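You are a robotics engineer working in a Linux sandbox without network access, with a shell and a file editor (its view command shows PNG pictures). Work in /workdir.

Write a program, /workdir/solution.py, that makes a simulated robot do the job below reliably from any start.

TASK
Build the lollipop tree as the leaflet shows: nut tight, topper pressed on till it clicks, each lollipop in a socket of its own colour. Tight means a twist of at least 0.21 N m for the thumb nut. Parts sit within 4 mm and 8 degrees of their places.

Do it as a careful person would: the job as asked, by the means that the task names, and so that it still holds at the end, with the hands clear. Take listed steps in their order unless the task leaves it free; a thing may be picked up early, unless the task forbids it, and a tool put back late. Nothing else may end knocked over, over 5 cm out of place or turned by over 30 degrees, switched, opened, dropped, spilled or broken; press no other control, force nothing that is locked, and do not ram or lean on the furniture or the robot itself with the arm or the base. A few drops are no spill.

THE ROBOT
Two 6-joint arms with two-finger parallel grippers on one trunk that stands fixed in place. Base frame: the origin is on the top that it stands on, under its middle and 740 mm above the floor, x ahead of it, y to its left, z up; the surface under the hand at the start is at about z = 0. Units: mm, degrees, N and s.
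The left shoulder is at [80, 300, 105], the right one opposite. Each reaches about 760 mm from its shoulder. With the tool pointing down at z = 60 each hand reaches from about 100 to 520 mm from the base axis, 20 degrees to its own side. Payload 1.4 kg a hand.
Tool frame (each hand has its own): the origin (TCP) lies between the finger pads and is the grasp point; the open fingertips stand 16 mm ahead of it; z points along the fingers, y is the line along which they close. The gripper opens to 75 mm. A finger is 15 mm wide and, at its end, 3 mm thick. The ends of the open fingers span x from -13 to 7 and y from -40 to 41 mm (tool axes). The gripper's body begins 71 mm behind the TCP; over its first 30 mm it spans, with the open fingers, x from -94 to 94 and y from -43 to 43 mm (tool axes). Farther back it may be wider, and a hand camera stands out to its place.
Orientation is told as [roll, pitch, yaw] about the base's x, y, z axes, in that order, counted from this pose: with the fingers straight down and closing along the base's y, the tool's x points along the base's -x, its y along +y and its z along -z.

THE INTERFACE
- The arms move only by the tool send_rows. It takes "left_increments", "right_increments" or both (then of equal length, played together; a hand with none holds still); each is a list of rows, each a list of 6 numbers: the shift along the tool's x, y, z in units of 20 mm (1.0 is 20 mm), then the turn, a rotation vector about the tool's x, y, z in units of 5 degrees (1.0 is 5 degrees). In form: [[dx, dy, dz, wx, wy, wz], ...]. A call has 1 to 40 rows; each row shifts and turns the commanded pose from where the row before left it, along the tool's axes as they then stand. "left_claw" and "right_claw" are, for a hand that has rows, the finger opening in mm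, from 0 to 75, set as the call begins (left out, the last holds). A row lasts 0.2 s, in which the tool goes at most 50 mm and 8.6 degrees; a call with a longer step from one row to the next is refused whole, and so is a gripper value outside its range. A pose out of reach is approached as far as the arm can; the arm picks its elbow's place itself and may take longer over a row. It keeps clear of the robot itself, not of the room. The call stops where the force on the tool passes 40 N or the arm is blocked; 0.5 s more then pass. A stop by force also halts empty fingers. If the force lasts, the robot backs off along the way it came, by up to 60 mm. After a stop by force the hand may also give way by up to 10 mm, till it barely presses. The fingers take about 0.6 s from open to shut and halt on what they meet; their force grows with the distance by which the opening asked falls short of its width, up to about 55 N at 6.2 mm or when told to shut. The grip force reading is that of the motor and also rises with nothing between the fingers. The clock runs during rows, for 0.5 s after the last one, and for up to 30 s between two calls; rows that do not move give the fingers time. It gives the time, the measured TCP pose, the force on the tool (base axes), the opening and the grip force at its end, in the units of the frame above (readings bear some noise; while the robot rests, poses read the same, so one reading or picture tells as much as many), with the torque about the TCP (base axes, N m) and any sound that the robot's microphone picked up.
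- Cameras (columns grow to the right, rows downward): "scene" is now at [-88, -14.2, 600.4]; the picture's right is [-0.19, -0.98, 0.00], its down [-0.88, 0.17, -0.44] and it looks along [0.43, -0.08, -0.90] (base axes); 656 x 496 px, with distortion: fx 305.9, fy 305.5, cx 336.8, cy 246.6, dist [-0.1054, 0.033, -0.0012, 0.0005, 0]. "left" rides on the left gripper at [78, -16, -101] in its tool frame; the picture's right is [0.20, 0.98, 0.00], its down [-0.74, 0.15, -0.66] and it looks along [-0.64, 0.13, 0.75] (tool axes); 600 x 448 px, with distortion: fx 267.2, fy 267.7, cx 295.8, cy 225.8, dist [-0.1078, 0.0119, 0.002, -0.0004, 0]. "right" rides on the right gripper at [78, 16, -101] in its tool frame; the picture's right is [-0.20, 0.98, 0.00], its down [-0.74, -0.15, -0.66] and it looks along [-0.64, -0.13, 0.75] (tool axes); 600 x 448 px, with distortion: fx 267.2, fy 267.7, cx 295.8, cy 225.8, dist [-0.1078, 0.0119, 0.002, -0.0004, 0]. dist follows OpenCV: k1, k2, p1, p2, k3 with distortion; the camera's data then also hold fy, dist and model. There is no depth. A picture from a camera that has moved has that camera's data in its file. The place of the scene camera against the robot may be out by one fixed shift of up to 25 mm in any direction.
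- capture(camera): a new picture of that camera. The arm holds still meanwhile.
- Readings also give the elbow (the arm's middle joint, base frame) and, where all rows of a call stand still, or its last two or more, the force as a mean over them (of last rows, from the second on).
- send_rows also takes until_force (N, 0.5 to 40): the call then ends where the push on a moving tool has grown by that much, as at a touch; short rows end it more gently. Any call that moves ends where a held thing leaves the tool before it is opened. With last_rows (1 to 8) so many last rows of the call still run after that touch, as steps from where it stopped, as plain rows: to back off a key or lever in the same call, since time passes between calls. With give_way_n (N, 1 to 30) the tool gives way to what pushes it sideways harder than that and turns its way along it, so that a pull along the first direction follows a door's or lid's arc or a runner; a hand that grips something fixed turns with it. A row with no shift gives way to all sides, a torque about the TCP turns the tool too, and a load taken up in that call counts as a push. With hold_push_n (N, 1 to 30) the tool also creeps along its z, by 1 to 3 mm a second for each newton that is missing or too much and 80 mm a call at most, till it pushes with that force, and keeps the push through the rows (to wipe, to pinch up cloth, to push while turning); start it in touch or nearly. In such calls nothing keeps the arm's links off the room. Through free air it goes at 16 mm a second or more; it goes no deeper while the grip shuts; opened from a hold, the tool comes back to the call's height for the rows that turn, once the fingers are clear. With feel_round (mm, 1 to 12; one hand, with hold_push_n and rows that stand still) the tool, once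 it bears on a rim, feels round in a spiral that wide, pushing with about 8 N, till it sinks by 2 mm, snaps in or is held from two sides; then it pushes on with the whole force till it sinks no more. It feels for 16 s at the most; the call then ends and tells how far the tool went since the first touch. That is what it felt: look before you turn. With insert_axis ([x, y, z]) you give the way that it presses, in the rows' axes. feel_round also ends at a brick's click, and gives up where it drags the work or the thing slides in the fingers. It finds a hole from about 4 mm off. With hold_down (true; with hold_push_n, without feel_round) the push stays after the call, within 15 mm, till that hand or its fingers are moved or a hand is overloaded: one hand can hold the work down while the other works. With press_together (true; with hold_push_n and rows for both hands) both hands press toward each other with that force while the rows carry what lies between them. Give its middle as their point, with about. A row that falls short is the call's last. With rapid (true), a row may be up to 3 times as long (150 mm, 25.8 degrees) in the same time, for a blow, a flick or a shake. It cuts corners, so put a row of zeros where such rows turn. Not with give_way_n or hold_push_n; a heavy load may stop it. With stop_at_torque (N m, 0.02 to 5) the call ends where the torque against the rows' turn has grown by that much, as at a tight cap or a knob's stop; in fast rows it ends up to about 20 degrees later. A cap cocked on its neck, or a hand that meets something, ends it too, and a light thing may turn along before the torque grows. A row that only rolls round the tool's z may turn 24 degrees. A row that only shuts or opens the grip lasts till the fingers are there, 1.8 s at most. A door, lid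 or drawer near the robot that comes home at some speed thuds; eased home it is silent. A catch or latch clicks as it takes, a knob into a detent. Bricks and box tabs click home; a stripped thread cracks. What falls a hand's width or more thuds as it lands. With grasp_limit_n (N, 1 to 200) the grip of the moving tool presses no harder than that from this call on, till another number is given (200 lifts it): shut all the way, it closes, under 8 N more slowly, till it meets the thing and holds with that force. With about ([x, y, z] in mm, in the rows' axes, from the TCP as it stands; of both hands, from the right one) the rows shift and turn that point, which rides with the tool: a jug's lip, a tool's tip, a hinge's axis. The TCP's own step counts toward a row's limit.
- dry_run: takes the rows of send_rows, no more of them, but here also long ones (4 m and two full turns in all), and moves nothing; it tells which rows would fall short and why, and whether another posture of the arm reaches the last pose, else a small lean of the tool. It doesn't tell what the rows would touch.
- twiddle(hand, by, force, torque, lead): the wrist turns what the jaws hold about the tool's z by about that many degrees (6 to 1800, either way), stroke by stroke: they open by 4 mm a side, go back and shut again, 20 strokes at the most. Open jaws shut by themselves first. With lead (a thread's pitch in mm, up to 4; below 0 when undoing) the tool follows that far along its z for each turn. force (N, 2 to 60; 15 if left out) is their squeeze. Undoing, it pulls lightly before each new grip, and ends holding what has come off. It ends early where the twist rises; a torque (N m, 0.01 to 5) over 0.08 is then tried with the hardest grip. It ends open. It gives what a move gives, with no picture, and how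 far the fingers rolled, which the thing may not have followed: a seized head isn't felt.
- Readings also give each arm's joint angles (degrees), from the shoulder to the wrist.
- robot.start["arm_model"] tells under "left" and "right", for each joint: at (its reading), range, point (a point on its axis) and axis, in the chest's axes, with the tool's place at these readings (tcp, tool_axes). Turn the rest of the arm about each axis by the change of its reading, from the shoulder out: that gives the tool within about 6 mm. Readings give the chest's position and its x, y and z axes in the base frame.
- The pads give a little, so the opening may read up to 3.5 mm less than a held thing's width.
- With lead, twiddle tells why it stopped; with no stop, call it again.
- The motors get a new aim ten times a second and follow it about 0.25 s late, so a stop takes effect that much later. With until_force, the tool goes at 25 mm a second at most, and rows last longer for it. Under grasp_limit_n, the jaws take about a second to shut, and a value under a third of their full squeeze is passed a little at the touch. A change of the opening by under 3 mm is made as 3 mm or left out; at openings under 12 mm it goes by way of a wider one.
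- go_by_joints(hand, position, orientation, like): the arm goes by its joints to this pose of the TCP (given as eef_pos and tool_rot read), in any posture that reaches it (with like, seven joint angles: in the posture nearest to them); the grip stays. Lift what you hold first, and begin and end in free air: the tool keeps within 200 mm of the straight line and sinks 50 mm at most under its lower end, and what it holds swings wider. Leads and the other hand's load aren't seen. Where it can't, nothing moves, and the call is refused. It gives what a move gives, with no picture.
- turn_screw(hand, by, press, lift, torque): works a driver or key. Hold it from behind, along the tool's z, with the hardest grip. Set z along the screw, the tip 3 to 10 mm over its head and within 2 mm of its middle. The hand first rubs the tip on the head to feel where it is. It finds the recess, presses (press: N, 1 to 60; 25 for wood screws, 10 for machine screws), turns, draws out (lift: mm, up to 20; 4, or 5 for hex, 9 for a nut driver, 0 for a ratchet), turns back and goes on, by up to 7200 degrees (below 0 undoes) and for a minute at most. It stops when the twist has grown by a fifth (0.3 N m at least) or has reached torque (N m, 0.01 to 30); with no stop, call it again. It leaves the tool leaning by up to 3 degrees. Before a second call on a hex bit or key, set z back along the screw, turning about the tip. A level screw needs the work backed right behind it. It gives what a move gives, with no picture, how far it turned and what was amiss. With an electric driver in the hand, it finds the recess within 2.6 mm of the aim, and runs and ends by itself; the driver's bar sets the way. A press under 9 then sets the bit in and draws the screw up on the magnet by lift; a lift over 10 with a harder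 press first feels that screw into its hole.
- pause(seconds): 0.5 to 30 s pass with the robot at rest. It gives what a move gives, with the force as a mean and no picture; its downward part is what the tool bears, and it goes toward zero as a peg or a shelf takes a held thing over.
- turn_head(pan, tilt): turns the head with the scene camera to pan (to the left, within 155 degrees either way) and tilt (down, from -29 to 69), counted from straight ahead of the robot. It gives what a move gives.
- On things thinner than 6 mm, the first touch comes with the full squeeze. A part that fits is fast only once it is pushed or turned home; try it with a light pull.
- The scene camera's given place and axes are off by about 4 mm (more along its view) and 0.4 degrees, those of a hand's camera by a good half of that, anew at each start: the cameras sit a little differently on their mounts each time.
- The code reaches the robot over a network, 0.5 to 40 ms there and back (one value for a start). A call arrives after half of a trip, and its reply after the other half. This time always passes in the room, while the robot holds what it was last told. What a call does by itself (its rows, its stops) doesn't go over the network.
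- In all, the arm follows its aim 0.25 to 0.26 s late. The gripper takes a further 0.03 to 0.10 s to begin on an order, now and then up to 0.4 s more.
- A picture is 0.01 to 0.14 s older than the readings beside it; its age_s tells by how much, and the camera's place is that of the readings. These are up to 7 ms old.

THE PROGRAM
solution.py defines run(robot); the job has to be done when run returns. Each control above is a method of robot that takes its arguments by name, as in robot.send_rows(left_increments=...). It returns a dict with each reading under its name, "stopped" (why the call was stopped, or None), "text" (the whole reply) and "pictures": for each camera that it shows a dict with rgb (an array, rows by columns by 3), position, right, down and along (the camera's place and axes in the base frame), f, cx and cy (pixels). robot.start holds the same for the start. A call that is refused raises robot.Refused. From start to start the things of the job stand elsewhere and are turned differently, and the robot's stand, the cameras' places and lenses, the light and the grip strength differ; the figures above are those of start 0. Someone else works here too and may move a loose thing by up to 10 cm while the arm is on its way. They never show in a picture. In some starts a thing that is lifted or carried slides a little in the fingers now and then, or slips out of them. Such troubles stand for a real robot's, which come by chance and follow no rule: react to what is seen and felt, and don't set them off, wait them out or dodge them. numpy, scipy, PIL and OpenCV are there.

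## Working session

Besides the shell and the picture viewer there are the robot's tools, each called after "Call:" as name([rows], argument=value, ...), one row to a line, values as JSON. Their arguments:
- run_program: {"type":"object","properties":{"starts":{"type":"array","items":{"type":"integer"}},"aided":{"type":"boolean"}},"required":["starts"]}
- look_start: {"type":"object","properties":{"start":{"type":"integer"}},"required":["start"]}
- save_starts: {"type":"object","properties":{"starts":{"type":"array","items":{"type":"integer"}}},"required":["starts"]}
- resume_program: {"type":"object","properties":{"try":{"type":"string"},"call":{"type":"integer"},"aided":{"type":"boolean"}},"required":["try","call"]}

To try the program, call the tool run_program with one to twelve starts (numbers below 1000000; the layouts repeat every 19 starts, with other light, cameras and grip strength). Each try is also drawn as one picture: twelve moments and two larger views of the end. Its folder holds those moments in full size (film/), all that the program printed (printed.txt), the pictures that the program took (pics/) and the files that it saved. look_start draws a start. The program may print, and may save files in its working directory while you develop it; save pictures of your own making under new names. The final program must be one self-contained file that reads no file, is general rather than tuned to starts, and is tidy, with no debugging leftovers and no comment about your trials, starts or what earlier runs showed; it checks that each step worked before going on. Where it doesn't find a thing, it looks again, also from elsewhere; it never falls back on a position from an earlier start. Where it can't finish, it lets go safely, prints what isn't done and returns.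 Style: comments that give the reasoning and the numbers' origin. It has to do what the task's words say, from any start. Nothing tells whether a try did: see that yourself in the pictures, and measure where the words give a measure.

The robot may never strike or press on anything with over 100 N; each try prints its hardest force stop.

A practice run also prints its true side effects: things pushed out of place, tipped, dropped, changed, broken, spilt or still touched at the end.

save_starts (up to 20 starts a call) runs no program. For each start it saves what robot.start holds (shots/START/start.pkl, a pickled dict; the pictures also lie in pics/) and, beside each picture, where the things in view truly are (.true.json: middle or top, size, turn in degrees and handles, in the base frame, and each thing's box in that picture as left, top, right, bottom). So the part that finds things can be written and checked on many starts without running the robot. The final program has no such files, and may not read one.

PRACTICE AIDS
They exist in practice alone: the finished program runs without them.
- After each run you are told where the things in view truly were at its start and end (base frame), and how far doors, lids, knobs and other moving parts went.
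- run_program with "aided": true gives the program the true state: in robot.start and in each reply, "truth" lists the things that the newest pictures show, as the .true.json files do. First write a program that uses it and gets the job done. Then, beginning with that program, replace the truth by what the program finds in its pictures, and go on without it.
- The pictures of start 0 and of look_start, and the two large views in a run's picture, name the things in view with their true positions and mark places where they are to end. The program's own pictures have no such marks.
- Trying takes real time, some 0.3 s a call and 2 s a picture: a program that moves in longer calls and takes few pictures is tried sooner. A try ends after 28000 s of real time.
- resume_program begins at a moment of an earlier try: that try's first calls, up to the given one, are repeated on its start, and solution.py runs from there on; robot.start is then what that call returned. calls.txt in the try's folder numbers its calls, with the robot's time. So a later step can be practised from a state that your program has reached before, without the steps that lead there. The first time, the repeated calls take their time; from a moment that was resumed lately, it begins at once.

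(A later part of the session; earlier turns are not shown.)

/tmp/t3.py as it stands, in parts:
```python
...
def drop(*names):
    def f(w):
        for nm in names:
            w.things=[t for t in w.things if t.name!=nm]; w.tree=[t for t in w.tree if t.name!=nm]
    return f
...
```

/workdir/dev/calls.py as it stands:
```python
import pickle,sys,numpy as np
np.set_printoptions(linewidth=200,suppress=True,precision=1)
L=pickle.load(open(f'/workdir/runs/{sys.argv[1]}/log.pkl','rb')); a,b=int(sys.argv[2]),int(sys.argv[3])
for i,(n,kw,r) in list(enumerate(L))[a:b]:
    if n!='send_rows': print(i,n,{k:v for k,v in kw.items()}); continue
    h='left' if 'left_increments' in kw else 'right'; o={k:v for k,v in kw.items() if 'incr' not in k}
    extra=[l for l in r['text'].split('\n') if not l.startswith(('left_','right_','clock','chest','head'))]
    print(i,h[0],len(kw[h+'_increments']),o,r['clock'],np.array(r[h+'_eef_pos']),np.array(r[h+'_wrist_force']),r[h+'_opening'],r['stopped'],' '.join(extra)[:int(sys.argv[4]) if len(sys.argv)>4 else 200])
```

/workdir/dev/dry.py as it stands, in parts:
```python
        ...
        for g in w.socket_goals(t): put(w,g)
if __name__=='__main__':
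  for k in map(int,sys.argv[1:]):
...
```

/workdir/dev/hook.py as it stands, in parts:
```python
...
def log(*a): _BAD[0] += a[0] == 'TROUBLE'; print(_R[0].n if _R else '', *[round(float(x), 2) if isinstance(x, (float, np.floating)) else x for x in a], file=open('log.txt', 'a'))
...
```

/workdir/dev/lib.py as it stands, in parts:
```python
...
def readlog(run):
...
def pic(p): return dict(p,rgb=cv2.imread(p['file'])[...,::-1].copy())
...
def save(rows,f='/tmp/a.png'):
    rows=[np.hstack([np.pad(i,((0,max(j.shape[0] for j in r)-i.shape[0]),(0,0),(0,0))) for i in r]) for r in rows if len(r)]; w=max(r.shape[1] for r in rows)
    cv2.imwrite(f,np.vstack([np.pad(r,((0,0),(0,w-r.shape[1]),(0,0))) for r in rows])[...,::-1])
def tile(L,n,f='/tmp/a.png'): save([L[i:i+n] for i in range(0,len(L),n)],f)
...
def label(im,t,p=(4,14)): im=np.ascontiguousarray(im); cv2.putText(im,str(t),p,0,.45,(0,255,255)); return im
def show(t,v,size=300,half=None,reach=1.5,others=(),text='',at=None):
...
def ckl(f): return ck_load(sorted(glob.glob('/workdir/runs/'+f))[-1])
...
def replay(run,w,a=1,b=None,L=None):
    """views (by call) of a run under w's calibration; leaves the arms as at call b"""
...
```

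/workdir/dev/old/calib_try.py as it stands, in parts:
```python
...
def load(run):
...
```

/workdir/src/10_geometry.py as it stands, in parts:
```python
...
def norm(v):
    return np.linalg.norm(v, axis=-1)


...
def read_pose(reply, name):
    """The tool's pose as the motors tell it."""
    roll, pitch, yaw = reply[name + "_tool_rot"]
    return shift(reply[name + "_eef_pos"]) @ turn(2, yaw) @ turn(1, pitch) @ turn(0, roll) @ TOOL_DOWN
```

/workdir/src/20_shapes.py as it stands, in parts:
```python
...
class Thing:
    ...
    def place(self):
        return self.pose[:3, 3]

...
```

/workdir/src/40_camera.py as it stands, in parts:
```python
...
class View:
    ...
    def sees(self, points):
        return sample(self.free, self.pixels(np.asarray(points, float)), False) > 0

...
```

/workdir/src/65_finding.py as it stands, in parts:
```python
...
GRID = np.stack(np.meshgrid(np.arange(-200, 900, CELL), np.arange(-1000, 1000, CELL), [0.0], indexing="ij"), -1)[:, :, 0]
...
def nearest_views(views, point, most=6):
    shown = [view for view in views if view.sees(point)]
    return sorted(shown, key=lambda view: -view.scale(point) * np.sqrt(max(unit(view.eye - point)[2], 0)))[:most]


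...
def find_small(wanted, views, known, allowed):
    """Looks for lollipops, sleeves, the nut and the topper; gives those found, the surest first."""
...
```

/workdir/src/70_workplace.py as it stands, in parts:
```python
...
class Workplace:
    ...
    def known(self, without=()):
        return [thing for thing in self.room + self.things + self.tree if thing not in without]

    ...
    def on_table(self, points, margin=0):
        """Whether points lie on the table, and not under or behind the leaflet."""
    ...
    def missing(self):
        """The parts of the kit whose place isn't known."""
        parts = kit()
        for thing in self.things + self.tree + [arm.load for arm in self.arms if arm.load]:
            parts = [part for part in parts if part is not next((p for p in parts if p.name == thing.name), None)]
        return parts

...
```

```bash
cd /workdir; cat /tmp/t14.py; python /tmp/t14.py 031 2>&1 | tail -60; cat /tmp/t18.py; cat dev/lib.py
```

```text
exec(open('/workdir/dev/lib.py').read())
import re,collections
C=collections.Counter()
for run in sorted(glob.glob('/workdir/runs/%s_start*'%sys.argv[1])):
    L=pickle.load(open(run+'/log.pkl','rb')); w=None; n=0
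    for i,(name,kw,r) in enumerate(L):
        for l in r.get('text','').split('\n'):
            if not l.startswith(('left_','right_','clock','chest','head')) and 'allow a turn' not in l: C[re.sub(r'[-\d.]+','#',l)[:110]]+=1
        m=[l for l in r.get('text','').split('\n') if 'leant' in l]
        if m:
            w=w or ck_load(sorted(glob.glob(run+'/ck_*_survey.pkl'))[0]); n+=1
            if n>6: continue
            for a in w.arms: a.note(r)
            arm=w.arms['right' in m[0]]; mid,rad=arm.balls(arm.q,hand_balls(arm.opening,arm.side))
            g=sorted((round(float((t.distance(mid[:10])-rad[:10]).min())),t.name,int((t.distance(mid[:10])-rad[:10]).argmin())) for t in w.known() if t.kind!='trunk' or norm(t.place-arm.foot)>50)[:2]
            print(run[14:],i,m[0],arm.q.round(),'elbow',mid[2].round(),'wrist',mid[7].round(),g,'wall y',round(w.table[1,3]+620))
for k,v in C.most_common(): print(v,k)
031_start13 1180 the left forearm leant on something, up to 22 N [-97. -15. 147.  29. -66.  58.] elbow [ 43. 351. 359.] wrist [ 22. 131. 238.] [(26, 'trunk', 9), (134, 'orange lollipop', 9)] wall y 740
031_start13 1183 the left forearm leant on something, up to 20 N [-97. -15. 147.  29. -66.  58.] elbow [ 43. 351. 359.] wrist [ 22. 131. 238.] [(26, 'trunk', 9), (134, 'orange lollipop', 9)] wall y 740
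031_start13 1184 the left forearm leant on something, up to 20 N [-97. -15. 147.  29. -66.  58.] elbow [ 43. 351. 359.] wrist [ 22. 131. 238.] [(26, 'trunk', 9), (134, 'orange lollipop', 9)] wall y 740
031_start13 1185 the left forearm leant on something, up to 20 N [-97. -15. 147.  29. -66.  58.] elbow [ 43. 351. 359.] wrist [ 22. 131. 238.] [(26, 'trunk', 9), (134, 'orange lollipop', 9)] wall y 740
031_start13 1186 the left forearm leant on something, up to 20 N [-97. -15. 147.  29. -66.  58.] elbow [ 43. 351. 359.] wrist [ 22. 131. 238.] [(26, 'trunk', 9), (134, 'orange lollipop', 9)] wall y 740
031_start13 1189 the left forearm leant on something, up to 20 N [-97. -15. 147.  29. -66.  58.] elbow [ 43. 351. 359.] wrist [ 22. 131. 238.] [(26, 'trunk', 9), (134, 'orange lollipop', 9)] wall y 740
031_start14 697 the left forearm leant on something, up to 6 N [-58.  35.  90.  49. -27.  96.] elbow [145. 154. 317.] wrist [275. -41. 223.] [(81, 'large tier', 9), (82, 'base', 9)] wall y 440
031_start14 698 the left forearm leant on something, up to 7 N [-58.  35.  91.  49. -27.  96.] elbow [145. 155. 317.] wrist [275. -40. 222.] [(80, 'large tier', 9), (82, 'base', 9)] wall y 440
031_start14 699 the left forearm leant on something, up to 8 N [-58.  35.  91.  48. -27.  96.] elbow [145. 154. 317.] wrist [275. -40. 222.] [(79, 'large tier', 9), (82, 'base', 9)] wall y 440
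031_start14 700 the left forearm leant on something, up to 7 N [-58.  35.  91.  48. -27.  96.] elbow [145. 154. 317.] wrist [275. -40. 221.] [(79, 'large tier', 9), (82, 'base', 9)] wall y 440
031_start14 701 the left forearm leant on something, up to 6 N [-58.  34.  83.  65. -27.  96.] elbow [144. 156. 318.] wrist [279. -48. 257.] [(88, 'base', 9), (114, 'large tier', 9)] wall y 440
031_start15 1193 the left forearm leant on something, up to 10 N [ 39.  38.  78.  67.  13. -74.] elbow [202. 412. 313.] wrist [394. 567. 260.] [(14, 'wall', 7), (110, 'yellow lollipop', 9)] wall y 628
031_start15 1194 the left forearm leant on something, up to 7 N [ 39.  39.  79.  66.  14. -74.] elbow [205. 415. 309.] wrist [396. 568. 249.] [(13, 'wall', 7), (105, 'yellow lollipop', 9)] wall y 628
031_start15 1195 the left forearm leant on something, up to 24 N [ 39.  40.  78.  66.  14. -74.] elbow [208. 416. 307.] wrist [399. 569. 245.] [(12, 'wall', 7), (104, 'yellow lollipop', 9)] wall y 628
031_start15 1196 the left forearm leant on something, up to 11 N [ 39.  40.  79.  65.  14. -75.] elbow [208. 416. 307.] wrist [398. 569. 244.] [(12, 'wall', 7), (103, 'yellow lollipop', 9)] wall y 628
031_start15 1197 the left forearm leant on something, up to 10 N [ 39.  40.  79.  65.  14. -74.] elbow [207. 416. 308.] wrist [398. 569. 244.] [(12, 'wall', 7), (103, 'yellow lollipop', 9)] wall y 628
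031_start15 1198 the left forearm leant on something, up to 9 N [ 39.  40.  79.  65.  14. -74.] elbow [207. 416. 308.] wrist [398. 569. 244.] [(12, 'wall', 7), (103, 'yellow lollipop', 9)] wall y 628
031_start18 483 the left forearm leant on something, up to 11 N [64. 27. 71. 81. -5. 49.] elbow [117. 430. 335.] wrist [223. 658. 359.] [(31, 'wall', 7), (180, 'large tier', 0)] wall y 736
031_start18 494 the left forearm leant on something, up to 21 N [ 60.  31.  71.  78. -10.  51.] elbow [135. 442. 324.] wrist [258. 662. 328.] [(27, 'wall', 7), (172, 'large tier', 0)] wall y 736
031_start18 506 the left forearm leant on something, up to 9 N [ 56.  42.  65.  85. -28.  39.] elbow [166. 468. 296.] wrist [305. 679. 283.] [(10, 'wall', 7), (153, 'large tier', 0)] wall y 736
031_start18 508 the left forearm leant on something, up to 18 N [ 56.  42.  68.  81. -28.  39.] elbow [167. 470. 294.] wrist [305. 679. 265.] [(10, 'wall', 7), (153, 'large tier', 0)] wall y 736
031_start18 509 the left forearm leant on something, up to 13 N [ 56.  42.  67.  85. -28.  40.] elbow [167. 470. 294.] wrist [305. 680. 271.] [(9, 'wall', 7), (153, 'large tier', 0)] wall y 736
031_start18 510 the left forearm leant on something, up to 13 N [ 50.  27.  65.  82. -31.  53.] elbow [148. 414. 333.] wrist [304. 606. 382.] [(82, 'wall', 9), (171, 'large tier', 0)] wall y 736
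031_start3 997 the left forearm leant on something, up to 15 N [ 39.  35.  82.  66.  22. -81.] elbow [178. 414. 319.] wrist [366. 571. 260.] [(18, 'wall', 7), (128, 'red lollipop', 9)] wall y 636
031_start3 998 the left forearm leant on something, up to 7 N [ 40.  35.  77.  75.  22. -81.] elbow [177. 414. 319.] wrist [369. 574. 284.] [(15, 'wall', 7), (151, 'red lollipop', 9)] wall y 636
031_start3 999 the left forearm leant on something, up to 6 N [ 41.  31.  70.  83.  21. -66.] elbow [162. 406. 330.] wrist [353. 571. 343.] [(18, 'wall', 7), (191, 'large tier', 0)] wall y 636
031_start3 1005 the left forearm leant on something, up to 15 N [ 40.  34.  75.  76.  22. -80.] elbow [175. 413. 321.] wrist [367. 574. 297.] [(15, 'wall', 7), (163, 'red lollipop', 9)] wall y 636
031_start3 1007 the left forearm leant on something, up to 24 N [ 39.  35.  80.  68.  22. -80.] elbow [176. 413. 320.] wrist [366. 572. 272.] [(17, 'wall', 7), (139, 'red lollipop', 9)] wall y 636
031_start3 1008 the left forearm leant on something, up to 8 N [ 40.  35.  77.  75.  23. -80.] elbow [178. 415. 318.] wrist [370. 575. 284.] [(14, 'wall', 7), (150, 'red lollipop', 9)] wall y 636
031_start6 1016 the right forearm leant on something, up to 7 N [ 70.  37.  83.  59.  22. -76.] elbow [ 125. -124.  311.] wrist [202. 105. 239.] [(83, 'trunk', 4), (99, 'small tier', 9)] wall y 840
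031_start6 1017 the right forearm leant on something, up to 10 N [ 70.  37.  83.  59.  22. -76.] elbow [ 125. -125.  312.] wrist [203. 104. 238.] [(84, 'trunk', 4), (98, 'small tier', 9)] wall y 840
031_start6 1018 the right forearm leant on something, up to 13 N [ 70.  37.  83.  59.  23. -76.] elbow [ 125. -124.  311.] wrist [203. 104. 238.] [(84, 'trunk', 4), (97, 'small tier', 9)] wall y 840
031_start6 1019 the right forearm leant on something, up to 16 N [ 70.  37.  83.  59.  23. -76.] elbow [ 125. -124.  311.] wrist [202. 104. 237.] [(83, 'trunk', 4), (96, 'small tier', 9)] wall y 840
031_start6 1020 the right forearm leant on something, up to 15 N [ 70.  37.  83.  59.  23. -76.] elbow [ 125. -124.  311.] wrist [202. 105. 237.] [(83, 'trunk', 4), (97, 'small tier', 9)] wall y 840
031_start6 1021 the right forearm leant on something, up to 15 N [ 70.  40.  75.  76.  23. -76.] elbow [ 129. -116.  304.] wrist [210. 117. 252.] [(84, 'trunk', 2), (113, 'small tier', 9)] wall y 840
3676 taken
574 stops so far: #, the hardest at # N
347 stops so far: #
61 the left forearm leant on something, up to # N
12 heard: snap
7 stopped in row # (left hand): the arm was blocked; the commanded pose is now the measured one
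6 the right forearm leant on something, up to # N
2 stopped in row # (left hand): the held thing left the tool; the commanded pose is now the measured one
2 stopped in row # (left hand): the arm was blocked (forearm on something outside); the commanded pose is now th
1 left hand out of reach, approached as far as the arm can: row # (row #: the arm would meet the other arm; shor
1 stopped in row # (left hand): the force on the tool passed its limit at # N (the readings are from after the s
1 right hand out of reach, approached as far as the arm can: row # (row #: the arm would meet the other arm; sho
1 right hand out of reach, approached as far as the arm can: row # (row #: joint # at its end (# is at the shoul
1 stopped in row # (right hand): the held thing left the tool; the commanded pose is now the measured one
import pickle,glob,sys,numpy as np,re
for run in sorted(glob.glob('/workdir/runs/%s_start*'%sys.argv[1])):
    T=open(run+'/log.txt').read().split('\n')
    for j,l in enumerate(T):
        if ' lost ' in l:
            print(run[14:],'|',T[j-1][:70],'|',l,'|',' / '.join(x[:60] for x in T[j+1:j+3]))
import glob,pickle,time,sys,os
for _f in sorted(glob.glob('/workdir/src/*.py')): exec(compile(open(_f).read(),_f,'exec'))
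np.set_printoptions(linewidth=200,suppress=True,precision=2)
def readlog(run):
    run=run if '/' in run else '/workdir/runs/'+run
    L=pickle.load(open(run+'/log.pkl','rb')); files=sorted(glob.glob(run+'/pics/*.png'),key=lambda f:int(os.path.basename(f).split('_')[0]))
    for c in L[0][2]['pictures']: L[0][2]['pictures'][c]['file']=f'{run}/pics/000_{c}.png'
    files=[f for f in files if not os.path.basename(f).startswith('000')]
    for n,kw,r in L[1:]:
        for c in (r.get('pictures') or {}):
            f=files.pop(0); assert f.endswith(c+'.png'),(f,c); r['pictures'][c]['file']=f
    return L
def pic(p): return dict(p,rgb=cv2.imread(p['file'])[...,::-1].copy())
class _R: pass
def survey(run,cal=True):
    L=readlog(run); R=_R(); R.start=L[0][2]; arms=[Arm(R,n) for n in('left','right')]; V=[];S=[];head=Head(R);truth={}
    for n,kw,r in L[1:]:
        if n=='capture':
            c=kw['camera']
            if c=='scene': S.append(View(pic(r['pictures'][c]),head))
            else: V.append(View(pic(r['pictures'][c]),arms[c=='right']))
        else:
            for a in arms: a.note(r)
        for t in r.get('truth') or []: truth[(t['name'],)+tuple(t['centre'])]=t
    return arms,head,V,S,list(truth.values())
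def centre(t): return t.place+t.axis*{'lollipop':32.4,'short sleeve':11,'long sleeve':22.5,'large tier':15,'small tier':15}.get(t.kind,0)
def versus(things,T):
    E=[]
    for t in things:
        c=[np.array(u['centre'])-centre(t) for u in T if u['name']==t.name]
        if c and min(norm(np.array(c)))<25: E.append(np.r_[centre(t),-min(c,key=norm)])
    return np.array(E)
def rigid(E):
    A=np.c_[np.r_[np.c_[np.ones(len(E)),np.zeros(len(E)),-E[:,1],E[:,0]],np.c_[np.zeros(len(E)),np.ones(len(E)),E[:,0],E[:,1]]]]; b=np.r_[E[:,3],E[:,4]]; w=np.ones(len(b))
    for _ in range(5): s=np.linalg.lstsq(A*w[:,None],b*w,rcond=None)[0]; w=1/np.sqrt(1+(A@s-b)**2)
    return s*[1,1,57.3,1000],np.median(abs(A@s-b))
def make(kind,colour,pose,h):
    t={'lollipop':lambda:lollipop(colour),'topper':topper,'nut':nut,'base':base,'leaflet':leaflet,'rack':lambda:rack(192 if h>85 else 144)}.get(kind,lambda:(tier if 'tier' in kind else sleeve)(kind))()
    return t.at(pose)
def save(rows,f='/tmp/a.png'):
    rows=[np.hstack([np.pad(i,((0,max(j.shape[0] for j in r)-i.shape[0]),(0,0),(0,0))) for i in r]) for r in rows if len(r)]; w=max(r.shape[1] for r in rows)
    cv2.imwrite(f,np.vstack([np.pad(r,((0,0),(0,w-r.shape[1]),(0,0))) for r in rows])[...,::-1])
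def tile(L,n,f='/tmp/a.png'): save([L[i:i+n] for i in range(0,len(L),n)],f)
def ortho(V,z,x0,x1,y0,y1,s,fn=None):
    xs=np.arange(x1,x0,-1/s); ys=np.arange(y1,y0,-1/s)
    P=np.stack(np.broadcast_arrays(xs[:,None],ys[None,:],float(z)),-1); L=[]
    for v in V:
        uv=v.pixels(P); im=sample(fn(v) if fn else v.rgb,uv).astype(np.float32); im[sample(v.free,uv,False)==0]=np.nan; L.append(im)
    import warnings; warnings.simplefilter('ignore')
    return np.nan_to_num(np.nanmedian(L,0))
def label(im,t,p=(4,14)): im=np.ascontiguousarray(im); cv2.putText(im,str(t),p,0,.45,(0,255,255)); return im
def show(t,v,size=300,half=None,reach=1.5,others=(),text='',at=None):
    a,b=t.bounds(); c=(a+b)/2 if at is None else at; half=half or norm(b-a)/2; u=v.pixels(c); s=size/2/(half*v.scale(c)*1.1)
    im=cv2.warpAffine(v.rgb,np.array([[s,0,size/2-s*u[0]],[0,s,size/2-s*u[1]]]),(size,size),flags=cv2.INTER_CUBIC)
    if reach:
        e=Edges(t,v,reach,others)
        for p,q,w in zip(v.pixels(carry(t.pose,e.points)),e.pixels,e.strength):
            cv2.circle(im,tuple(((p-u)*s+size/2).round().astype(int).tolist()),1,(0,255,255) if w>.3 else (0,0,255),-1)
            if w>.3: cv2.circle(im,tuple(((q-u)*s+size/2).round().astype(int).tolist()),0,(255,255,255),-1); cv2.line(im,tuple(((p-u)*s+size/2).round().astype(int).tolist()),tuple(((q-u)*s+size/2).round().astype(int).tolist()),(0,255,0))
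    return label(im,text)
def state(k):
    arms,head,V,S,T=survey(f'006_start{k}'); C=Calibration.__new__(Calibration); C.arms,C.head,C.views=arms,head,V+S
    C.x,th=pickle.load(open(f'/tmp/st{k}.pkl','rb')); C.apply()
    return arms,V,S,T,[make(*t) for t in th],C
exec(open('/workdir/dev/hook.py').read().split('def _resume')[0])
np.set_printoptions(linewidth=200,suppress=True,precision=2)
def ckl(f): return ck_load(sorted(glob.glob('/workdir/runs/'+f))[-1])
def plane(v,o,a,b,ra,rb,s,grid=10):
    A=np.arange(ra[0],ra[1],1/s); B=np.arange(rb[1],rb[0],-1/s); im=sample(v.rgb,v.pixels(o+A[None,:,None]*a+B[:,None,None]*b)).copy()
    for g in range(int(np.ceil(rb[0]/grid))*grid,int(rb[1]),grid):
        r=int((rb[1]-g)*s); im[min(r,len(im)-1),::6]=(0,255,255); cv2.putText(im,str(g),(0,r),0,.35,(0,255,0))
    for g in range(int(np.ceil(ra[0]/grid))*grid,int(ra[1]),grid): im[::6,int((g-ra[0])*s)]=(0,255,255)
    return im
def replay(run,w,a=1,b=None,L=None):
    """views (by call) of a run under w's calibration; leaves the arms as at call b"""
    L=L or readlog(run); V={}
    for i,(n,kw,r) in list(enumerate(L))[:b]:
        if n=='capture':
            c=kw['camera']
            if i>=a: V[i]=View(pic(r['pictures'][c]),w.head if c=='scene' else w.arms[c=='right'])
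        elif n=='send_rows': w.arms['right_increments' in kw].note(r)
    return V
SURVEYS={0:'023_start0',**{k:f'030_start{k}' for k in range(1,11)},**{k:f'031_start{k}' for k in (3,6,7,9,11,12,13,14,15,16,17,18)}}
def surveyed(k):
    run=SURVEYS[k]; f=sorted(glob.glob(f'/workdir/runs/{run}/ck_*_survey.pkl'))[0]; w=ck_load(f)
    return w,list(replay(run,w,1,int(f.split('ck_')[1].split('_')[0])+1).values())
def draw(im,t,x1,y1,s,col=(0,255,255)):
    for so in t.solids:
        P=carry(t.pose,so.corners if so.corners is not None else ring(so.skin,0)+so.pose[:3,3]); P=np.c_[(y1-P[:,1])*s,(x1-P[:,0])*s]
        cv2.polylines(im,[cv2.convexHull(P.round().astype(np.int32))],True,col,1)
```

```bash
cd /workdir; python /tmp/t18.py 031 | cut -c1-260; cat dev/sub.py
```

```text
031_start13 | 1163 seen orange lollipop 0.96 [-2.8  1.6  0. ] | 1163 lost ['192 mm rack'] | 1171 seen orange lollipop 0.94 [-2.7  1.8  0. ] / 1175 shut True 0 [0. 0. 1.] 25.0 [-0.2  0.6  0.1 -0.1  0.1  
031_start15 | 198 seen nut 0.06 [ 0.6 -0.2  0.2] | 198 lost ['nut'] | 208 seen nut 0.97 [-0.7 -0.2  0.9] / 214 shut True 0 [0. 0. 1.] 32.0 [ 2.4  0.3 -0.7 -0.3 -0.1 -0
031_start15 | 724 seen red lollipop 0.93 [-0.8  2.7  0. ] | 724 lost ['192 mm rack'] | 732 seen red lollipop 0.94 [-0.6  2.6  0. ] / 736 shut True 0 [0. 0. 1.] 24.8 [ 0.   0.3  0.9 -0.2  0.1  0
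031_start3 | 142 seen large tier 0.0 [-1.1 -3.9 -0. ] | 142 lost ['large tier'] | 190 seen large tier 0.84 [-0.5  0.1  0.4] / 196 shut True 0 [0. 0. 1.] 27.0 [ 0.   0.  -0.8 -0.3 -0.3 -0
031_start3 | 791 seen yellow lollipop 0.0 [0. 0. 0.] | 791 lost ['yellow lollipop'] | 801 seen yellow lollipop 0.0 [-0.7 -1.7  0. ] / 801 lost ['yellow lollipop']
031_start3 | 801 seen yellow lollipop 0.0 [-0.7 -1.7  0. ] | 801 lost ['yellow lollipop'] | 811 seen yellow lollipop 0.0 [-0.  0. -0.] / 811 lost ['yellow lollipop']
031_start3 | 811 seen yellow lollipop 0.0 [-0.  0. -0.] | 811 lost ['yellow lollipop'] | 834 seen yellow lollipop 0.82 [-1.2  1.1 -0.4] / 838 shut True -1 [0. 0. 1.] 2.3 [-0.2 -0.1  0.2 -0.1  0.1  0
031_start6 | 1069 seen purple lollipop 0.0 [0. 0. 0.] | 1069 lost ['purple lollipop'] | 1130 seen purple lollipop 0.95 [2.  0.7 0. ] / 1136 shut True 0 [0. 0. 1.] 25.3 [-0.3  0.2  0.2  0.   0.2  
031_start6 | 1224 seen purple lollipop 0.0 [0. 0. 0.] | 1224 lost ['purple lollipop'] | 1247 seen purple lollipop 0.0 [ 0. -0. -0.] / 1247 lost ['purple lollipop']
031_start6 | 1247 seen purple lollipop 0.0 [ 0. -0. -0.] | 1247 lost ['purple lollipop'] | 1270 seen purple lollipop 0.95 [-0.3  0.4  0. ] / 1276 shut True 0 [0. 0. 1.] 25.1 [ 0.2 -0.4 -0.2  0.   0.1  
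031_start7 | 1032 seen green lollipop 0.0 [-1.4  2.   0. ] | 1032 lost ['green lollipop'] | 1041 seen green lollipop 0.79 [-0.6 -0.1 -0.8] / 1047 shut True 0 [0.2 0.3 0.9] 25.2 [-0.2 -1.1 -0.1 -0.1  0.
031_start7 | 1100 seen orange lollipop 0.0 [0. 0. 0.] | 1100 lost ['orange lollipop'] | 1111 seen orange lollipop 0.93 [ 0.8 -2.1  0.7] / 1117 shut True -1 [0. 0. 1.] 0.0 [ 0.1 -0.6 -0.5  0.2 -0.1  
031_start7 | 1131 seen orange lollipop 0.0 [0. 0. 0.] | 1131 lost ['orange lollipop'] | 1140 seen orange lollipop 0.93 [ 1.4 -0.1 -0. ] / 1143 shut True -1 [0. 0. 1.] 2.6 [-0.7 -0.1  0.7  0.1 -0.1  
031_start9 | 188 seen small tier 0.0 [ 0.7  0.  -0. ] | 188 lost ['small tier'] | 198 seen small tier 0.81 [-1.7  0.3 -0.1] / 204 shut True 0 [0. 0. 1.] 26.6 [ 0.2 -0.9 -0.8  0.1  0.1 -0
031_start9 | 1268 seen orange lollipop 0.9 [-2.2 -3.5  0.1] | 1268 lost ['192 mm rack'] | 1276 seen orange lollipop 0.9 [-2.5 -3.7  0. ] / 1282 shut True 0 [0. 0. 1.] 25.1 [-0.1 -0.2  0.3 -0.1  0.2 -
def sub(f,a,b):
    f='/workdir/src/'+[x for x in __import__('os').listdir('/workdir/src') if x.startswith(f)][0]
    s=open(f).read(); assert s.count(a)==1,(f,a,s.count(a)); open(f,'w').write(s.replace(a,b))
def cut(f,a,b,new):
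    "replace from the start of a up to the start of b (None: the end)"
    f='/workdir/src/'+[x for x in __import__('os').listdir('/workdir/src') if x.startswith(f)][0]
    s=open(f).read(); assert s.count(a)==1,(f,a,s.count(a)); i=s.index(a); j=s.index(b,i+1) if b else len(s); open(f,'w').write(s[:i]+new+s[j:])
```

```bash
cd /workdir; cat > /tmp/t19.py <<'E'
exec(open('/workdir/dev/lib.py').read())
ims=[]
for run,calls in (('031_start3',(791,801,811)),('031_start6',(1069,1224,1247)),('031_start7',(1032,1100,1131))):
    L=readlog(run)
    for c in calls:
        r=L[c][2]; cam=L[c][1]['camera']; im=pic(r['pictures'][cam])['rgb']
        ims.append(label(cv2.resize(im,None,fx=.75,fy=.75),f'{run} {c} {cam}'))
tile(ims,3)
E
python /tmp/t19.py; for s in 3:785,845 6:1060,1140 6:1215,1280 7:1025,1150; do r=${s%%:*}; ab=${s##*:}; a=${ab%%,*}; b=${ab##*,}; echo == $r; awk -v a=$a -v b=$b '$1>=a && $1<=b' runs/031_start$r/log.txt | grep -v -E 'view|lower| off' | cut -c1-150; done
```

```text
== 3
791 seen yellow lollipop 0.0 [0. 0. 0.]
791 lost ['yellow lollipop']
801 seen yellow lollipop 0.0 [-0.7 -1.7  0. ]
801 lost ['yellow lollipop']
811 seen yellow lollipop 0.0 [-0.  0. -0.]
811 lost ['yellow lollipop']
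834 seen yellow lollipop 0.82 [-1.2  1.1 -0.4]
838 shut True -1 [0. 0. 1.] 2.3 [-0.2 -0.1  0.2 -0.1  0.1  0.5] [-0.5  0.5  0.8]
== 6
1069 seen purple lollipop 0.0 [0. 0. 0.]
1069 lost ['purple lollipop']
1130 seen purple lollipop 0.95 [2.  0.7 0. ]
1136 shut True 0 [0. 0. 1.] 25.3 [-0.3  0.2  0.2  0.   0.2  0.1] [1.6 1.  0.7]
== 6
1224 seen purple lollipop 0.0 [0. 0. 0.]
1224 lost ['purple lollipop']
1247 seen purple lollipop 0.0 [ 0. -0. -0.]
1247 lost ['purple lollipop']
1270 seen purple lollipop 0.95 [-0.3  0.4  0. ]
1276 shut True 0 [0. 0. 1.] 25.1 [ 0.2 -0.4 -0.2  0.   0.1  0. ] [-0.2 -1.   5.3]
== 7
1028 sits purple lollipop 97 0.52 [-1.7 -2.7  0.9 -0.   0.  -0. ]
1028 ck_1028_lollipop.pkl clock 1812 real 3455
1032 seen green lollipop 0.0 [-1.4  2.   0. ]
1032 lost ['green lollipop']
1041 seen green lollipop 0.79 [-0.6 -0.1 -0.8]
1047 shut True 0 [0.2 0.3 0.9] 25.2 [-0.2 -1.1 -0.1 -0.1  0.1  0.3] [-1.2 -0.8 -0.6]
1058 laid [431.  235.8  13.1] 0.5
1061 seen green lollipop 0.94 [-3.4  1.4 -0. ]
1064 shut True 0 [0. 0. 1.] 25.0 [ 0.2 -0.6  1.4  0.2  0.3 -0.2] [ 5.6  1.6 -0.1]
1066 held 1.02 [0.3 0.9 1.2] [-0.1  0.   0.1] 25.0
1066 bring green lollipop left 25.0 0.0 52.75
1069 watch 65 0.72 [ -57.2 -206.6   37.6]
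1071 held 0.53 [-0.9 -1.  -0.5] [ 0.3  0.2 -0.4] 25.0
1077 held 0.34 [-0.4  0.6 -0.3] [ 0.1  0.2 -0.1] 25.0
1083 held 0.38 [ 0.2 -1.1 -0.4] [ 0.4 -0.1 -0.5] 25.0
1091 held 0.53 [0.7 0.4 0.6] [-0.3  0.3  0.4] 25.0
1096 sits green lollipop 95 0.53 [ 2.   3.2 -0.9 -0.  -0.  -0. ]
1096 ck_1096_lollipop.pkl clock 1942 real 3655
1100 seen orange lollipop 0.0 [0. 0. 0.]
1100 lost ['orange lollipop']
1111 seen orange lollipop 0.93 [ 0.8 -2.1  0.7]
1117 shut True -1 [0. 0. 1.] 0.0 [ 0.1 -0.6 -0.5  0.2 -0.1  0.2] [ 0.4  0.7 -0.9]
1128 laid [ 503.8 -224.1   13.1] 0.5
1131 seen orange lollipop 0.0 [0. 0. 0.]
1131 lost ['orange lollipop']
1140 seen orange lollipop 0.93 [ 1.4 -0.1 -0. ]
1143 shut True -1 [0. 0. 1.] 2.6 [-0.7 -0.1  0.7  0.1 -0.1  0. ] [-0.2 -0.9  1.1]
```

View /tmp/a.png

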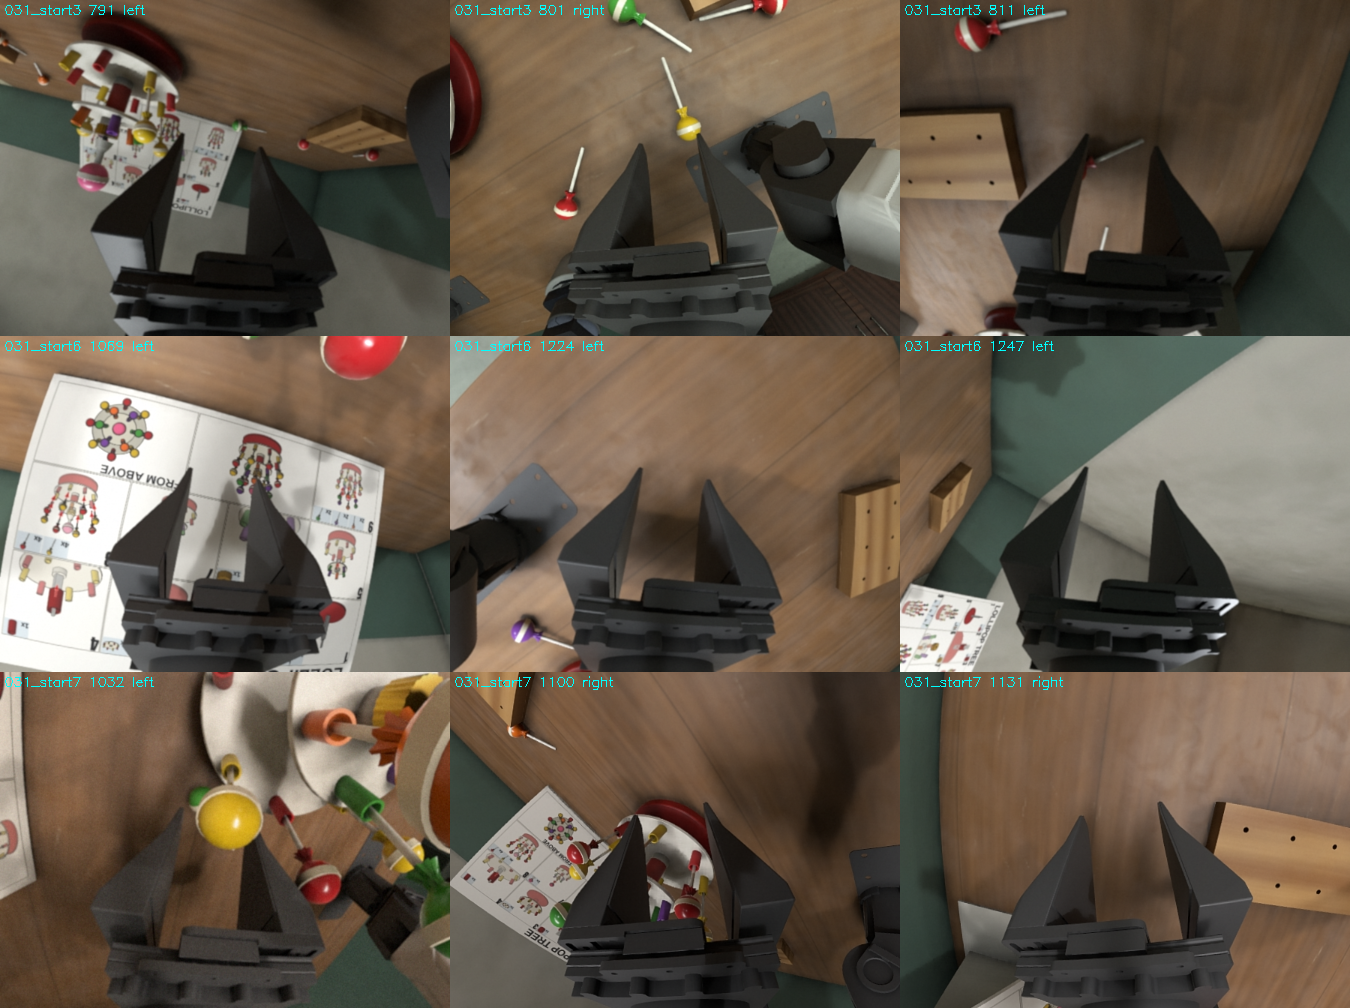

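```bash
cd /workdir; awk '$1>=990 && $1<=1280' runs/031_start6/log.txt | grep -v -E ' view|lower| off|held' | cut -c1-200; ls runs/031_start6/*.pkl | grep -v over | tr '\n' ' '; cat > /tmp/t20.py <<'E'
exec(open('/workdir/dev/lib.py').read())
for run,calls in (('031_start3',(791,801,811,834)),('031_start6',(1069,1130,1224,1247,1270)),('031_start7',(1032,1041,1100,1111,1131,1140))):
    L=pickle.load(open(f'/workdir/runs/{run}/log.pkl','rb'))
    for c in calls:
        cam=L[c][1]['camera']; r=L[c-1][2]; T=read_pose(r,cam); print(run,c,cam,T[:3,3],'z',T[:3,2],'y',T[:3,1],r[cam+'_opening'])
E
python /tmp/t20.py
```

```text
994 sits green lollipop 90 0.61 [ 0.9 -2.9  0.3 -0.  -0.   0. ]
994 ck_994_lollipop.pkl clock 1785 real 3428
998 seen purple lollipop 0.95 [0.5 0.3 0. ]
1004 shut True 0 [0. 0. 1.] 25.1 [-0.4  0.3  0.3 -0.   0.1  0.3] [-0.7 -0.6 -0.1]
1011 laid [295.1  47.3  13.1] 0.5
1014 seen purple lollipop 0.96 [ 0.7 -0.7 -0. ]
1020 shut True 0 [0. 0. 1.] 23.0 [ 1.9 -6.1 -8.9  2.1  0.1  0.7] [-0.2  0.6  5.9]
1022 bring purple lollipop right 25.0 0.0 57.5
1027 watch 30 0.82 [114.9  14.6 126.4]
1059 tree 0.58 [0.3 0.3 0.6 0.9 0.1 0.4]
1059 tier 0.59 [ 0.  -0.1  0.6  0.5  0.1 -0. ]
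1059 tier 0.66 [-0.2  0.3  0.5  0.4  0.2 -0.4]
1069 seen purple lollipop 0.0 [0. 0. 0.]
1069 lost ['purple lollipop']
1130 seen purple lollipop 0.95 [2.  0.7 0. ]
1136 shut True 0 [0. 0. 1.] 25.3 [-0.3  0.2  0.2  0.   0.2  0.1] [1.6 1.  0.7]
1143 laid [416.7 487.   13.1] 0.5
1146 seen purple lollipop 0.92 [-3.9 -1.7  0. ]
1150 shut True 0 [0. 0. 1.] 25.1 [-1.1  0.3  1.   0.  -0.   0.2] [-0.9  0.5 -0.7]
1152 bring purple lollipop left 25.0 0.0 48.13
1155 watch 79 0.83 [  80.1 -192.3   42. ]
1179 bring purple lollipop left 25.0 0.0 47.35
1182 watch 71 0.79 [  74.4 -189.2   83.7]
1185 bring purple lollipop left 25.0 0.0 46.88
1189 watch 159 0.79 [-169.1 -134.2   45.8]
1206 sits purple lollipop 92 0.63 [-2.9  2.1 -0.7  0.  -0.  -0. ]
1206 ck_1206_lollipop.pkl clock 2197 real 4104
1224 seen purple lollipop 0.0 [0. 0. 0.]
1224 lost ['purple lollipop']
1247 seen purple lollipop 0.0 [ 0. -0. -0.]
1247 lost ['purple lollipop']
1270 seen purple lollipop 0.95 [-0.3  0.4  0. ]
1276 shut True 0 [0. 0. 1.] 25.1 [ 0.2 -0.4 -0.2  0.   0.1  0. ] [-0.2 -1.   5.3]
runs/031_start6/ck_110_shortsleeve.pkl runs/031_start6/ck_1206_lollipop.pkl runs/031_start6/ck_1355_lollipop.pkl runs/031_start6/ck_137_largetier.pkl runs/031_start6/ck_1400_lollipop.pkl runs/031_start6/ck_1442_lollipop.pkl runs/031_start6/ck_158_longsleeve.pkl runs/031_start6/ck_183_smalltier.pkl runs/031_start6/ck_207_nut.pkl runs/031_start6/ck_403_tight.pkl runs/031_start6/ck_441_topper.pkl runs/031_start6/ck_469_pressed.pkl runs/031_start6/ck_507_lollipop.pkl runs/031_start6/ck_555_lollipop.pkl runs/031_start6/ck_595_lollipop.pkl runs/031_start6/ck_61_survey.pkl runs/031_start6/ck_655_lollipop.pkl runs/031_start6/ck_705_lollipop.pkl runs/031_start6/ck_747_lollipop.pkl runs/031_start6/ck_796_lollipop.pkl runs/031_start6/ck_897_lollipop.pkl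 runs/031_start6/ck_952_lollipop.pkl runs/031_start6/ck_994_lollipop.pkl runs/031_start6/log.pkl 031_start3 791 left [156.9 178.7 148.2] z [ 0.71 -0.06 -0.7 ] y [ 0.06  1.   -0.03] 51.0
031_start3 801 right [ 119.5 -176.2  101.9] z [ 0.25 -0.16 -0.95] y [-0.22 -0.97  0.1 ] 38.0
031_start3 811 left [499.7 429.1  80.6] z [ 0.02  0.26 -0.97] y [ 0.97 -0.23 -0.05] 44.9
031_start3 834 right [ 168.  -197.2   94.8] z [-0.11  0.01 -0.99] y [-0.4   0.92  0.06] 30.2
031_start6 1069 left [505.5 199.7 132. ] z [ 0.31 -0.02 -0.95] y [-0.08  1.   -0.04] 45.1
031_start6 1130 left [463.5 657.8  99.4] z [ 0.21  0.18 -0.96] y [0.69 0.67 0.27] 45.1
031_start6 1224 left [123.1 492.2  82.8] z [-0.3   0.39 -0.87] y [0.74 0.67 0.05] 45.1
031_start6 1247 left [-53.  686.3 205.9] z [0.55 0.84 0.02] y [-0.35  0.21  0.91] 51.1
031_start6 1270 left [149.1 232.2  81.6] z [-0.26  0.34 -0.9 ] y [ 0.85 -0.37 -0.38] 37.0
031_start7 1032 left [369.9 214.9  91.9] z [-0.18 -0.32 -0.93] y [-0.98 -0.03  0.2 ] 45.6
031_start7 1041 left [384.9 240.4  83.5] z [-0.24 -0.38 -0.89] y [ 0.57  0.69 -0.44] 37.4
031_start7 1100 right [165.6  37.6 119.6] z [ 0.4  -0.14 -0.91] y [-0.8   0.42 -0.42] 45.1
031_start7 1111 right [ 406.3 -135.5  103.7] z [-0.16  0.27 -0.95] y [0.81 0.59 0.03] 30.0
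031_start7 1131 right [ 502.  -231.3   79.7] z [ 0.14 -0.42 -0.9 ] y [-0.94 -0.33  0.01] 50.9
031_start7 1140 right [ 416.6 -140.5   83.9] z [ 0.05 -0.09 -0.99] y [-0.9  -0.43 -0.01] 30.0
```

```bash
cd /workdir; grep -h "shut True -1" runs/03*/log.txt | cut -c1-60 | head -30; cat > /tmp/t21.py <<'E'
exec(open('/workdir/dev/lib.py').read())
def case(run,ck,a,b,drop=None):
    w=ckl(f'{run}/ck_{ck}_*.pkl'); L=readlog(run); V=replay(run,w,a,b,L)
    if drop: w.things=[t for t in w.things if not (t.name==drop[0] and norm(t.place[:2]-drop[1])<30)]
    print(run,a,b,len(V),[t.name for t in w.missing()],[(i,v.owner.name) for i,v in V.items()])
    return w,list(V.values())
if __name__=='__main__':
  for c in (('031_start6',1206,1207,1223),('031_start6',1206,1225,1246),('031_start6',1206,1248,1269)):
    w,V=case(*c); 
    for s,t in find_small(w.missing(),V,w.known(),w.on_table(GRID)&np.any([v.sees(GRID) for v in V],0)): print('  ',round(s,2),t.name,t.place,t.axis)
E
python /tmp/t21.py; python dev/calls.py 031_start6 1205 1272 110 | grep -v send_rows | head -60
```

```text
728 shut True -1 [0. 0. 1.] 2.5 [-0.7  0.6 -0.8 -0.4 -0.5  0
765 shut True -1 [0. 0. 1.] 2.8 [ 0.1  0.3  0.  -0.2  0.4  0
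824 shut True -1 [0. 0. 1.] 2.4 [ 0.5 -0.1  0.  -0.1 -0.1 -0
885 shut True -1 [0. 0. 1.] 2.4 [ 0.5  0.7 -0.3 -0.   0.3 -0
838 shut True -1 [0. 0. 1.] 2.3 [-0.2 -0.1  0.2 -0.1  0.1  0
1117 shut True -1 [0. 0. 1.] 0.0 [ 0.1 -0.6 -0.5  0.2 -0.1  
1143 shut True -1 [0. 0. 1.] 2.6 [-0.7 -0.1  0.7  0.1 -0.1  
1255 shut True -1 [0. 0. 1.] 2.7 [-0.2 -0.9 -0.2 -0.2  0.  -
031_start6 1207 1223 6 ['purple lollipop'] [(1209, 'left'), (1211, 'left'), (1213, 'left'), (1216, 'right'), (1218, 'right'), (1220, 'right')]
   0.9 purple lollipop [102.17 491.41  10.16] [-0.59  0.64  0.49]
   0.62 purple lollipop [136.14 245.3   12.93] [ 0.95  0.28 -0.15]
   0.62 purple lollipop [209.91 -64.73  59.6 ] [-0.53 -0.71 -0.46]
   0.46 purple lollipop [151.15 424.43  16.  ] [ 0.65 -0.76  0.07]
031_start6 1225 1246 9 ['purple lollipop'] [(1226, 'left'), (1228, 'left'), (1230, 'left'), (1232, 'left'), (1234, 'left'), (1236, 'left'), (1239, 'right'), (1241, 'right'), (1243, 'right')]
   0.72 purple lollipop [135.66 245.71  12.61] [ 0.94  0.3  -0.15]
   0.71 purple lollipop [-116.31  762.48   77.58] [-0.38  0.91  0.16]
   0.65 purple lollipop [-69.99 690.44 124.52] [ 0.78 -0.61 -0.08]
031_start6 1248 1269 9 ['purple lollipop'] [(1249, 'left'), (1251, 'left'), (1253, 'left'), (1255, 'left'), (1257, 'left'), (1259, 'left'), (1262, 'right'), (1264, 'right'), (1266, 'right')]
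   0.77 purple lollipop [135.68 245.52  13.12] [ 0.94  0.3  -0.15]
1205 capture {'camera': 'left'}
1206 capture {'camera': 'right'}
1207 r 26 {} 2202.7 [ 318.1 -299.5  403.1] [ 0.6  0.  -0.8] 35.0 None right joints allow a turn about the tool's z of: [120.0, -120.0]
1208 l 25 {} 2208.6 [269.  309.2 226.1] [-0.4  0.9  0.4] 35.0 None left joints allow a turn about the tool's z of: [140.0, -120.0]
1209 capture {'camera': 'left'}
1210 l 33 {} 2215.8 [359.1 362.7 184.2] [-0.6 -2.3 -1.3] 35.0 None left joints allow a turn about the tool's z of: [230.0, -10.0]
1211 capture {'camera': 'left'}
1212 l 17 {} 2219.8 [424.1 210.2 237.8] [-0.8  0.  -0.6] 35.0 None left joints allow a turn about the tool's z of: [240.0, 0.0]
1213 capture {'camera': 'left'}
1214 l 20 {} 2224.4 [316.7 300.1 407. ] [ 0.2 -0.2  0.3] 35.0 None left joints allow a turn about the tool's z of: [120.0, -120.0]
1215 r 17 {} 2228.6 [310.3  87.6 194.3] [-1.3 -0.9 -0.9] 35.0 None right joints allow a turn about the tool's z of: [60.0, -170.0]
1216 capture {'camera': 'right'}
1217 r 9 {} 2231.0 [294.2 188.6 262.3] [ 0.1 -1.2 -0.4] 35.0 None right joints allow a turn about the tool's z of: [20.0, -210.0]
1218 capture {'camera': 'right'}
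1219 r 25 {} 2236.6 [388.1 125.5 219.5] [-0.1 -0.7 -0.5] 35.0 None right joints allow a turn about the tool's z of: [30.0, -50.0]
1220 capture {'camera': 'right'}
1221 l 2 {'left_claw': 45.2} 2247.1 [316.7 300.3 407.4] [-0.3 -0.1 -0.1] 45.1 None left joints allow a turn about the tool's z of: [120.0, -120.0]
1222 r 20 {} 2251.6 [ 318.9 -299.4  403.1] [0.  0.7 0.6] 35.0 None right joints allow a turn about the tool's z of: [120.0, -120.0]
1223 l 20 {} 2256.2 [123.1 492.2  82.8] [0.5 0.3 0.3] 45.1 None left joints allow a turn about the tool's z of: [30.0, -220.0]
1224 capture {'camera': 'left'}
1225 l 9 {} 2258.9 [145.1 538.6 115.6] [-1.  -0.1  1. ] 45.1 None left joints allow a turn about the tool's z of: [0.0, -250.0]
1226 capture {'camera': 'left'}
1227 l 18 {} 2263.1 [105.6 458.1 120.1] [ 0.4  0.1 -0.6] 45.1 None left joints allow a turn about the tool's z of: [70.0, -200.0]
1228 capture {'camera': 'left'}
1229 l 8 {} 2265.2 [ 65.  607.9 131.3] [ 0.3 -0.8 -0.1] 45.1 None left joints allow a turn about the tool's z of: [20.0, -220.0]
1230 capture {'camera': 'left'}
1231 l 20 {} 2270.4 [273.5 370.2 148.2] [ 0.2 -0.7  1.1] 45.1 None left joints allow a turn about the tool's z of: [130.0, -120.0]
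1232 capture {'camera': 'left'}
1233 l 11 {} 2273.1 [430.  369.7 178.3] [-0.5 -0.5 -0.1] 45.1 None left joints allow a turn about the tool's z of: [210.0, -30.0]
1234 capture {'camera': 'left'}
1235 l 24 {} 2278.6 [259.4 162.1 210.6] [-0.7 -0.2 -1. ] 45.1 None left joints allow a turn about the tool's z of: [210.0, -40.0]
1236 capture {'camera': 'left'}
1237 l 18 {} 2282.7 [315.1 299.3 405.5] [-0.6  0.2  0.2] 45.1 None left joints allow a turn about the tool's z of: [120.0, -120.0]
1238 r 26 {} 2288.8 [347.5  97.2 143.3] [0.3 0.8 0.9] 35.0 None right joints allow a turn about the tool's z of: [240.0, 0.0]
1239 capture {'camera': 'right'}
1240 r 24 {} 2294.2 [435.  251.7 270.6] [-1.3 -1.6 -0.8] 35.0 None right joints allow a turn about the tool's z of: [40.0, -10.0]
1241 capture {'camera': 'right'}
1242 r 34 {} 2301.6 [205.3 217.3 217. ] [ 0.5  0.9 -0.6] 35.0 None right joints allow a turn about the tool's z of: [30.0, -210.0]
1243 capture {'camera': 'right'}
1244 l 2 {'left_claw': 51.2} 2304.2 [316.1 299.5 407.3] [-0.2  0.7  1.1] 51.1 None left joints allow a turn about the tool's z of: [120.0, -120.0]
1245 r 20 {} 2308.8 [ 319.3 -299.6  405. ] [-0.2  0.4  0.7] 35.0 None right joints allow a turn about the tool's z of: [120.0, -120.0]
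1246 l 36 {} 2316.6 [-53.  686.3 205.9] [-0.6  1.3  1.1] 51.1 None left joints allow a turn about the tool's z of: [50.0, -180.0]
1247 capture {'camera': 'left'}
1248 l 12 {} 2319.9 [-126.7  724.4  229.8] [-0.4 -0.8 -2.5] 51.1 None left joints allow a turn about the tool's z of: [0.0, -230.0]
1249 capture {'camera': 'left'}
1250 l 27 {} 2325.9 [ -0.2 710.2 235.2] [-0.7  0.2  0. ] 51.1 None left joints allow a turn about the tool's z of: [180.0, -60.0]
1251 capture {'camera': 'left'}
1252 l 14 {} 2329.2 [-124.7  756.8  152.7] [ 2.1 -0.7 -1.4] 51.1 None left joints allow a turn about the tool's z of: [220.0, -10.0]
1253 capture {'camera': 'left'}
1254 l 20 {} 2334.4 [348.5 436.3 130.2] [0.7 1.3 0.4] 51.1 None left joints allow a turn about the tool's z of: [220.0, -20.0]
1255 capture {'camera': 'left'}
1256 l 16 {} 2338.1 [245.8 358.7 112.6] [ 1.   0.9 -0.2] 51.1 None left joints allow a turn about the tool's z of: [130.0, -120.0]
1257 capture {'camera': 'left'}
1258 l 23 {} 2343.4 [467.4 249.8 201.1] [-1.1 -0.7  0.3] 51.1 None left joints allow a turn about the tool's z of: [230.0, -10.0]
1259 capture {'camera': 'left'}
1260 l 22 {} 2348.4 [316.  299.2 406.5] [-0.8  0.9  0. ] 51.1 None left joints allow a turn about the tool's z of: [120.0, -120.0]
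1261 r 16 {} 2352.4 [300.1  48.7 176.2] [-0.8 -0.3  0.4] 35.0 None right joints allow a turn about the tool's z of: [50.0, -190.0]
1262 capture {'camera': 'right'}
1263 r 10 {} 2355.0 [125.7 146.1 139.5] [ 0.  -1.4  0.2] 35.0 None right joints allow a turn about the tool's z of: [10.0, -230.0]
1264 capture {'camera': 'right'}
```

```bash
cd /workdir; cat > /tmp/t22.py <<'E'
exec(open('/tmp/t21.py').read().split('if __name__')[0])
rows=[]
for c in (('031_start6',1206,1207,1223),('031_start6',1206,1225,1246)):
    w,V=case(*c); 
    for s,t in find_small(w.missing(),V,w.known(),w.on_table(GRID)&np.any([v.sees(GRID) for v in V],0)):
        vs=nearest_views(V,t.place)
        rows.append([show(t,v,170,70,others=w.known(),text=f'{s:.2f} {t.place.round()} {len(vs)}') for v in vs])
save(rows)
E
python /tmp/t22.py
```

```text
031_start6 1207 1223 6 ['purple lollipop'] [(1209, 'left'), (1211, 'left'), (1213, 'left'), (1216, 'right'), (1218, 'right'), (1220, 'right')]
031_start6 1225 1246 9 ['purple lollipop'] [(1226, 'left'), (1228, 'left'), (1230, 'left'), (1232, 'left'), (1234, 'left'), (1236, 'left'), (1239, 'right'), (1241, 'right'), (1243, 'right')]
```

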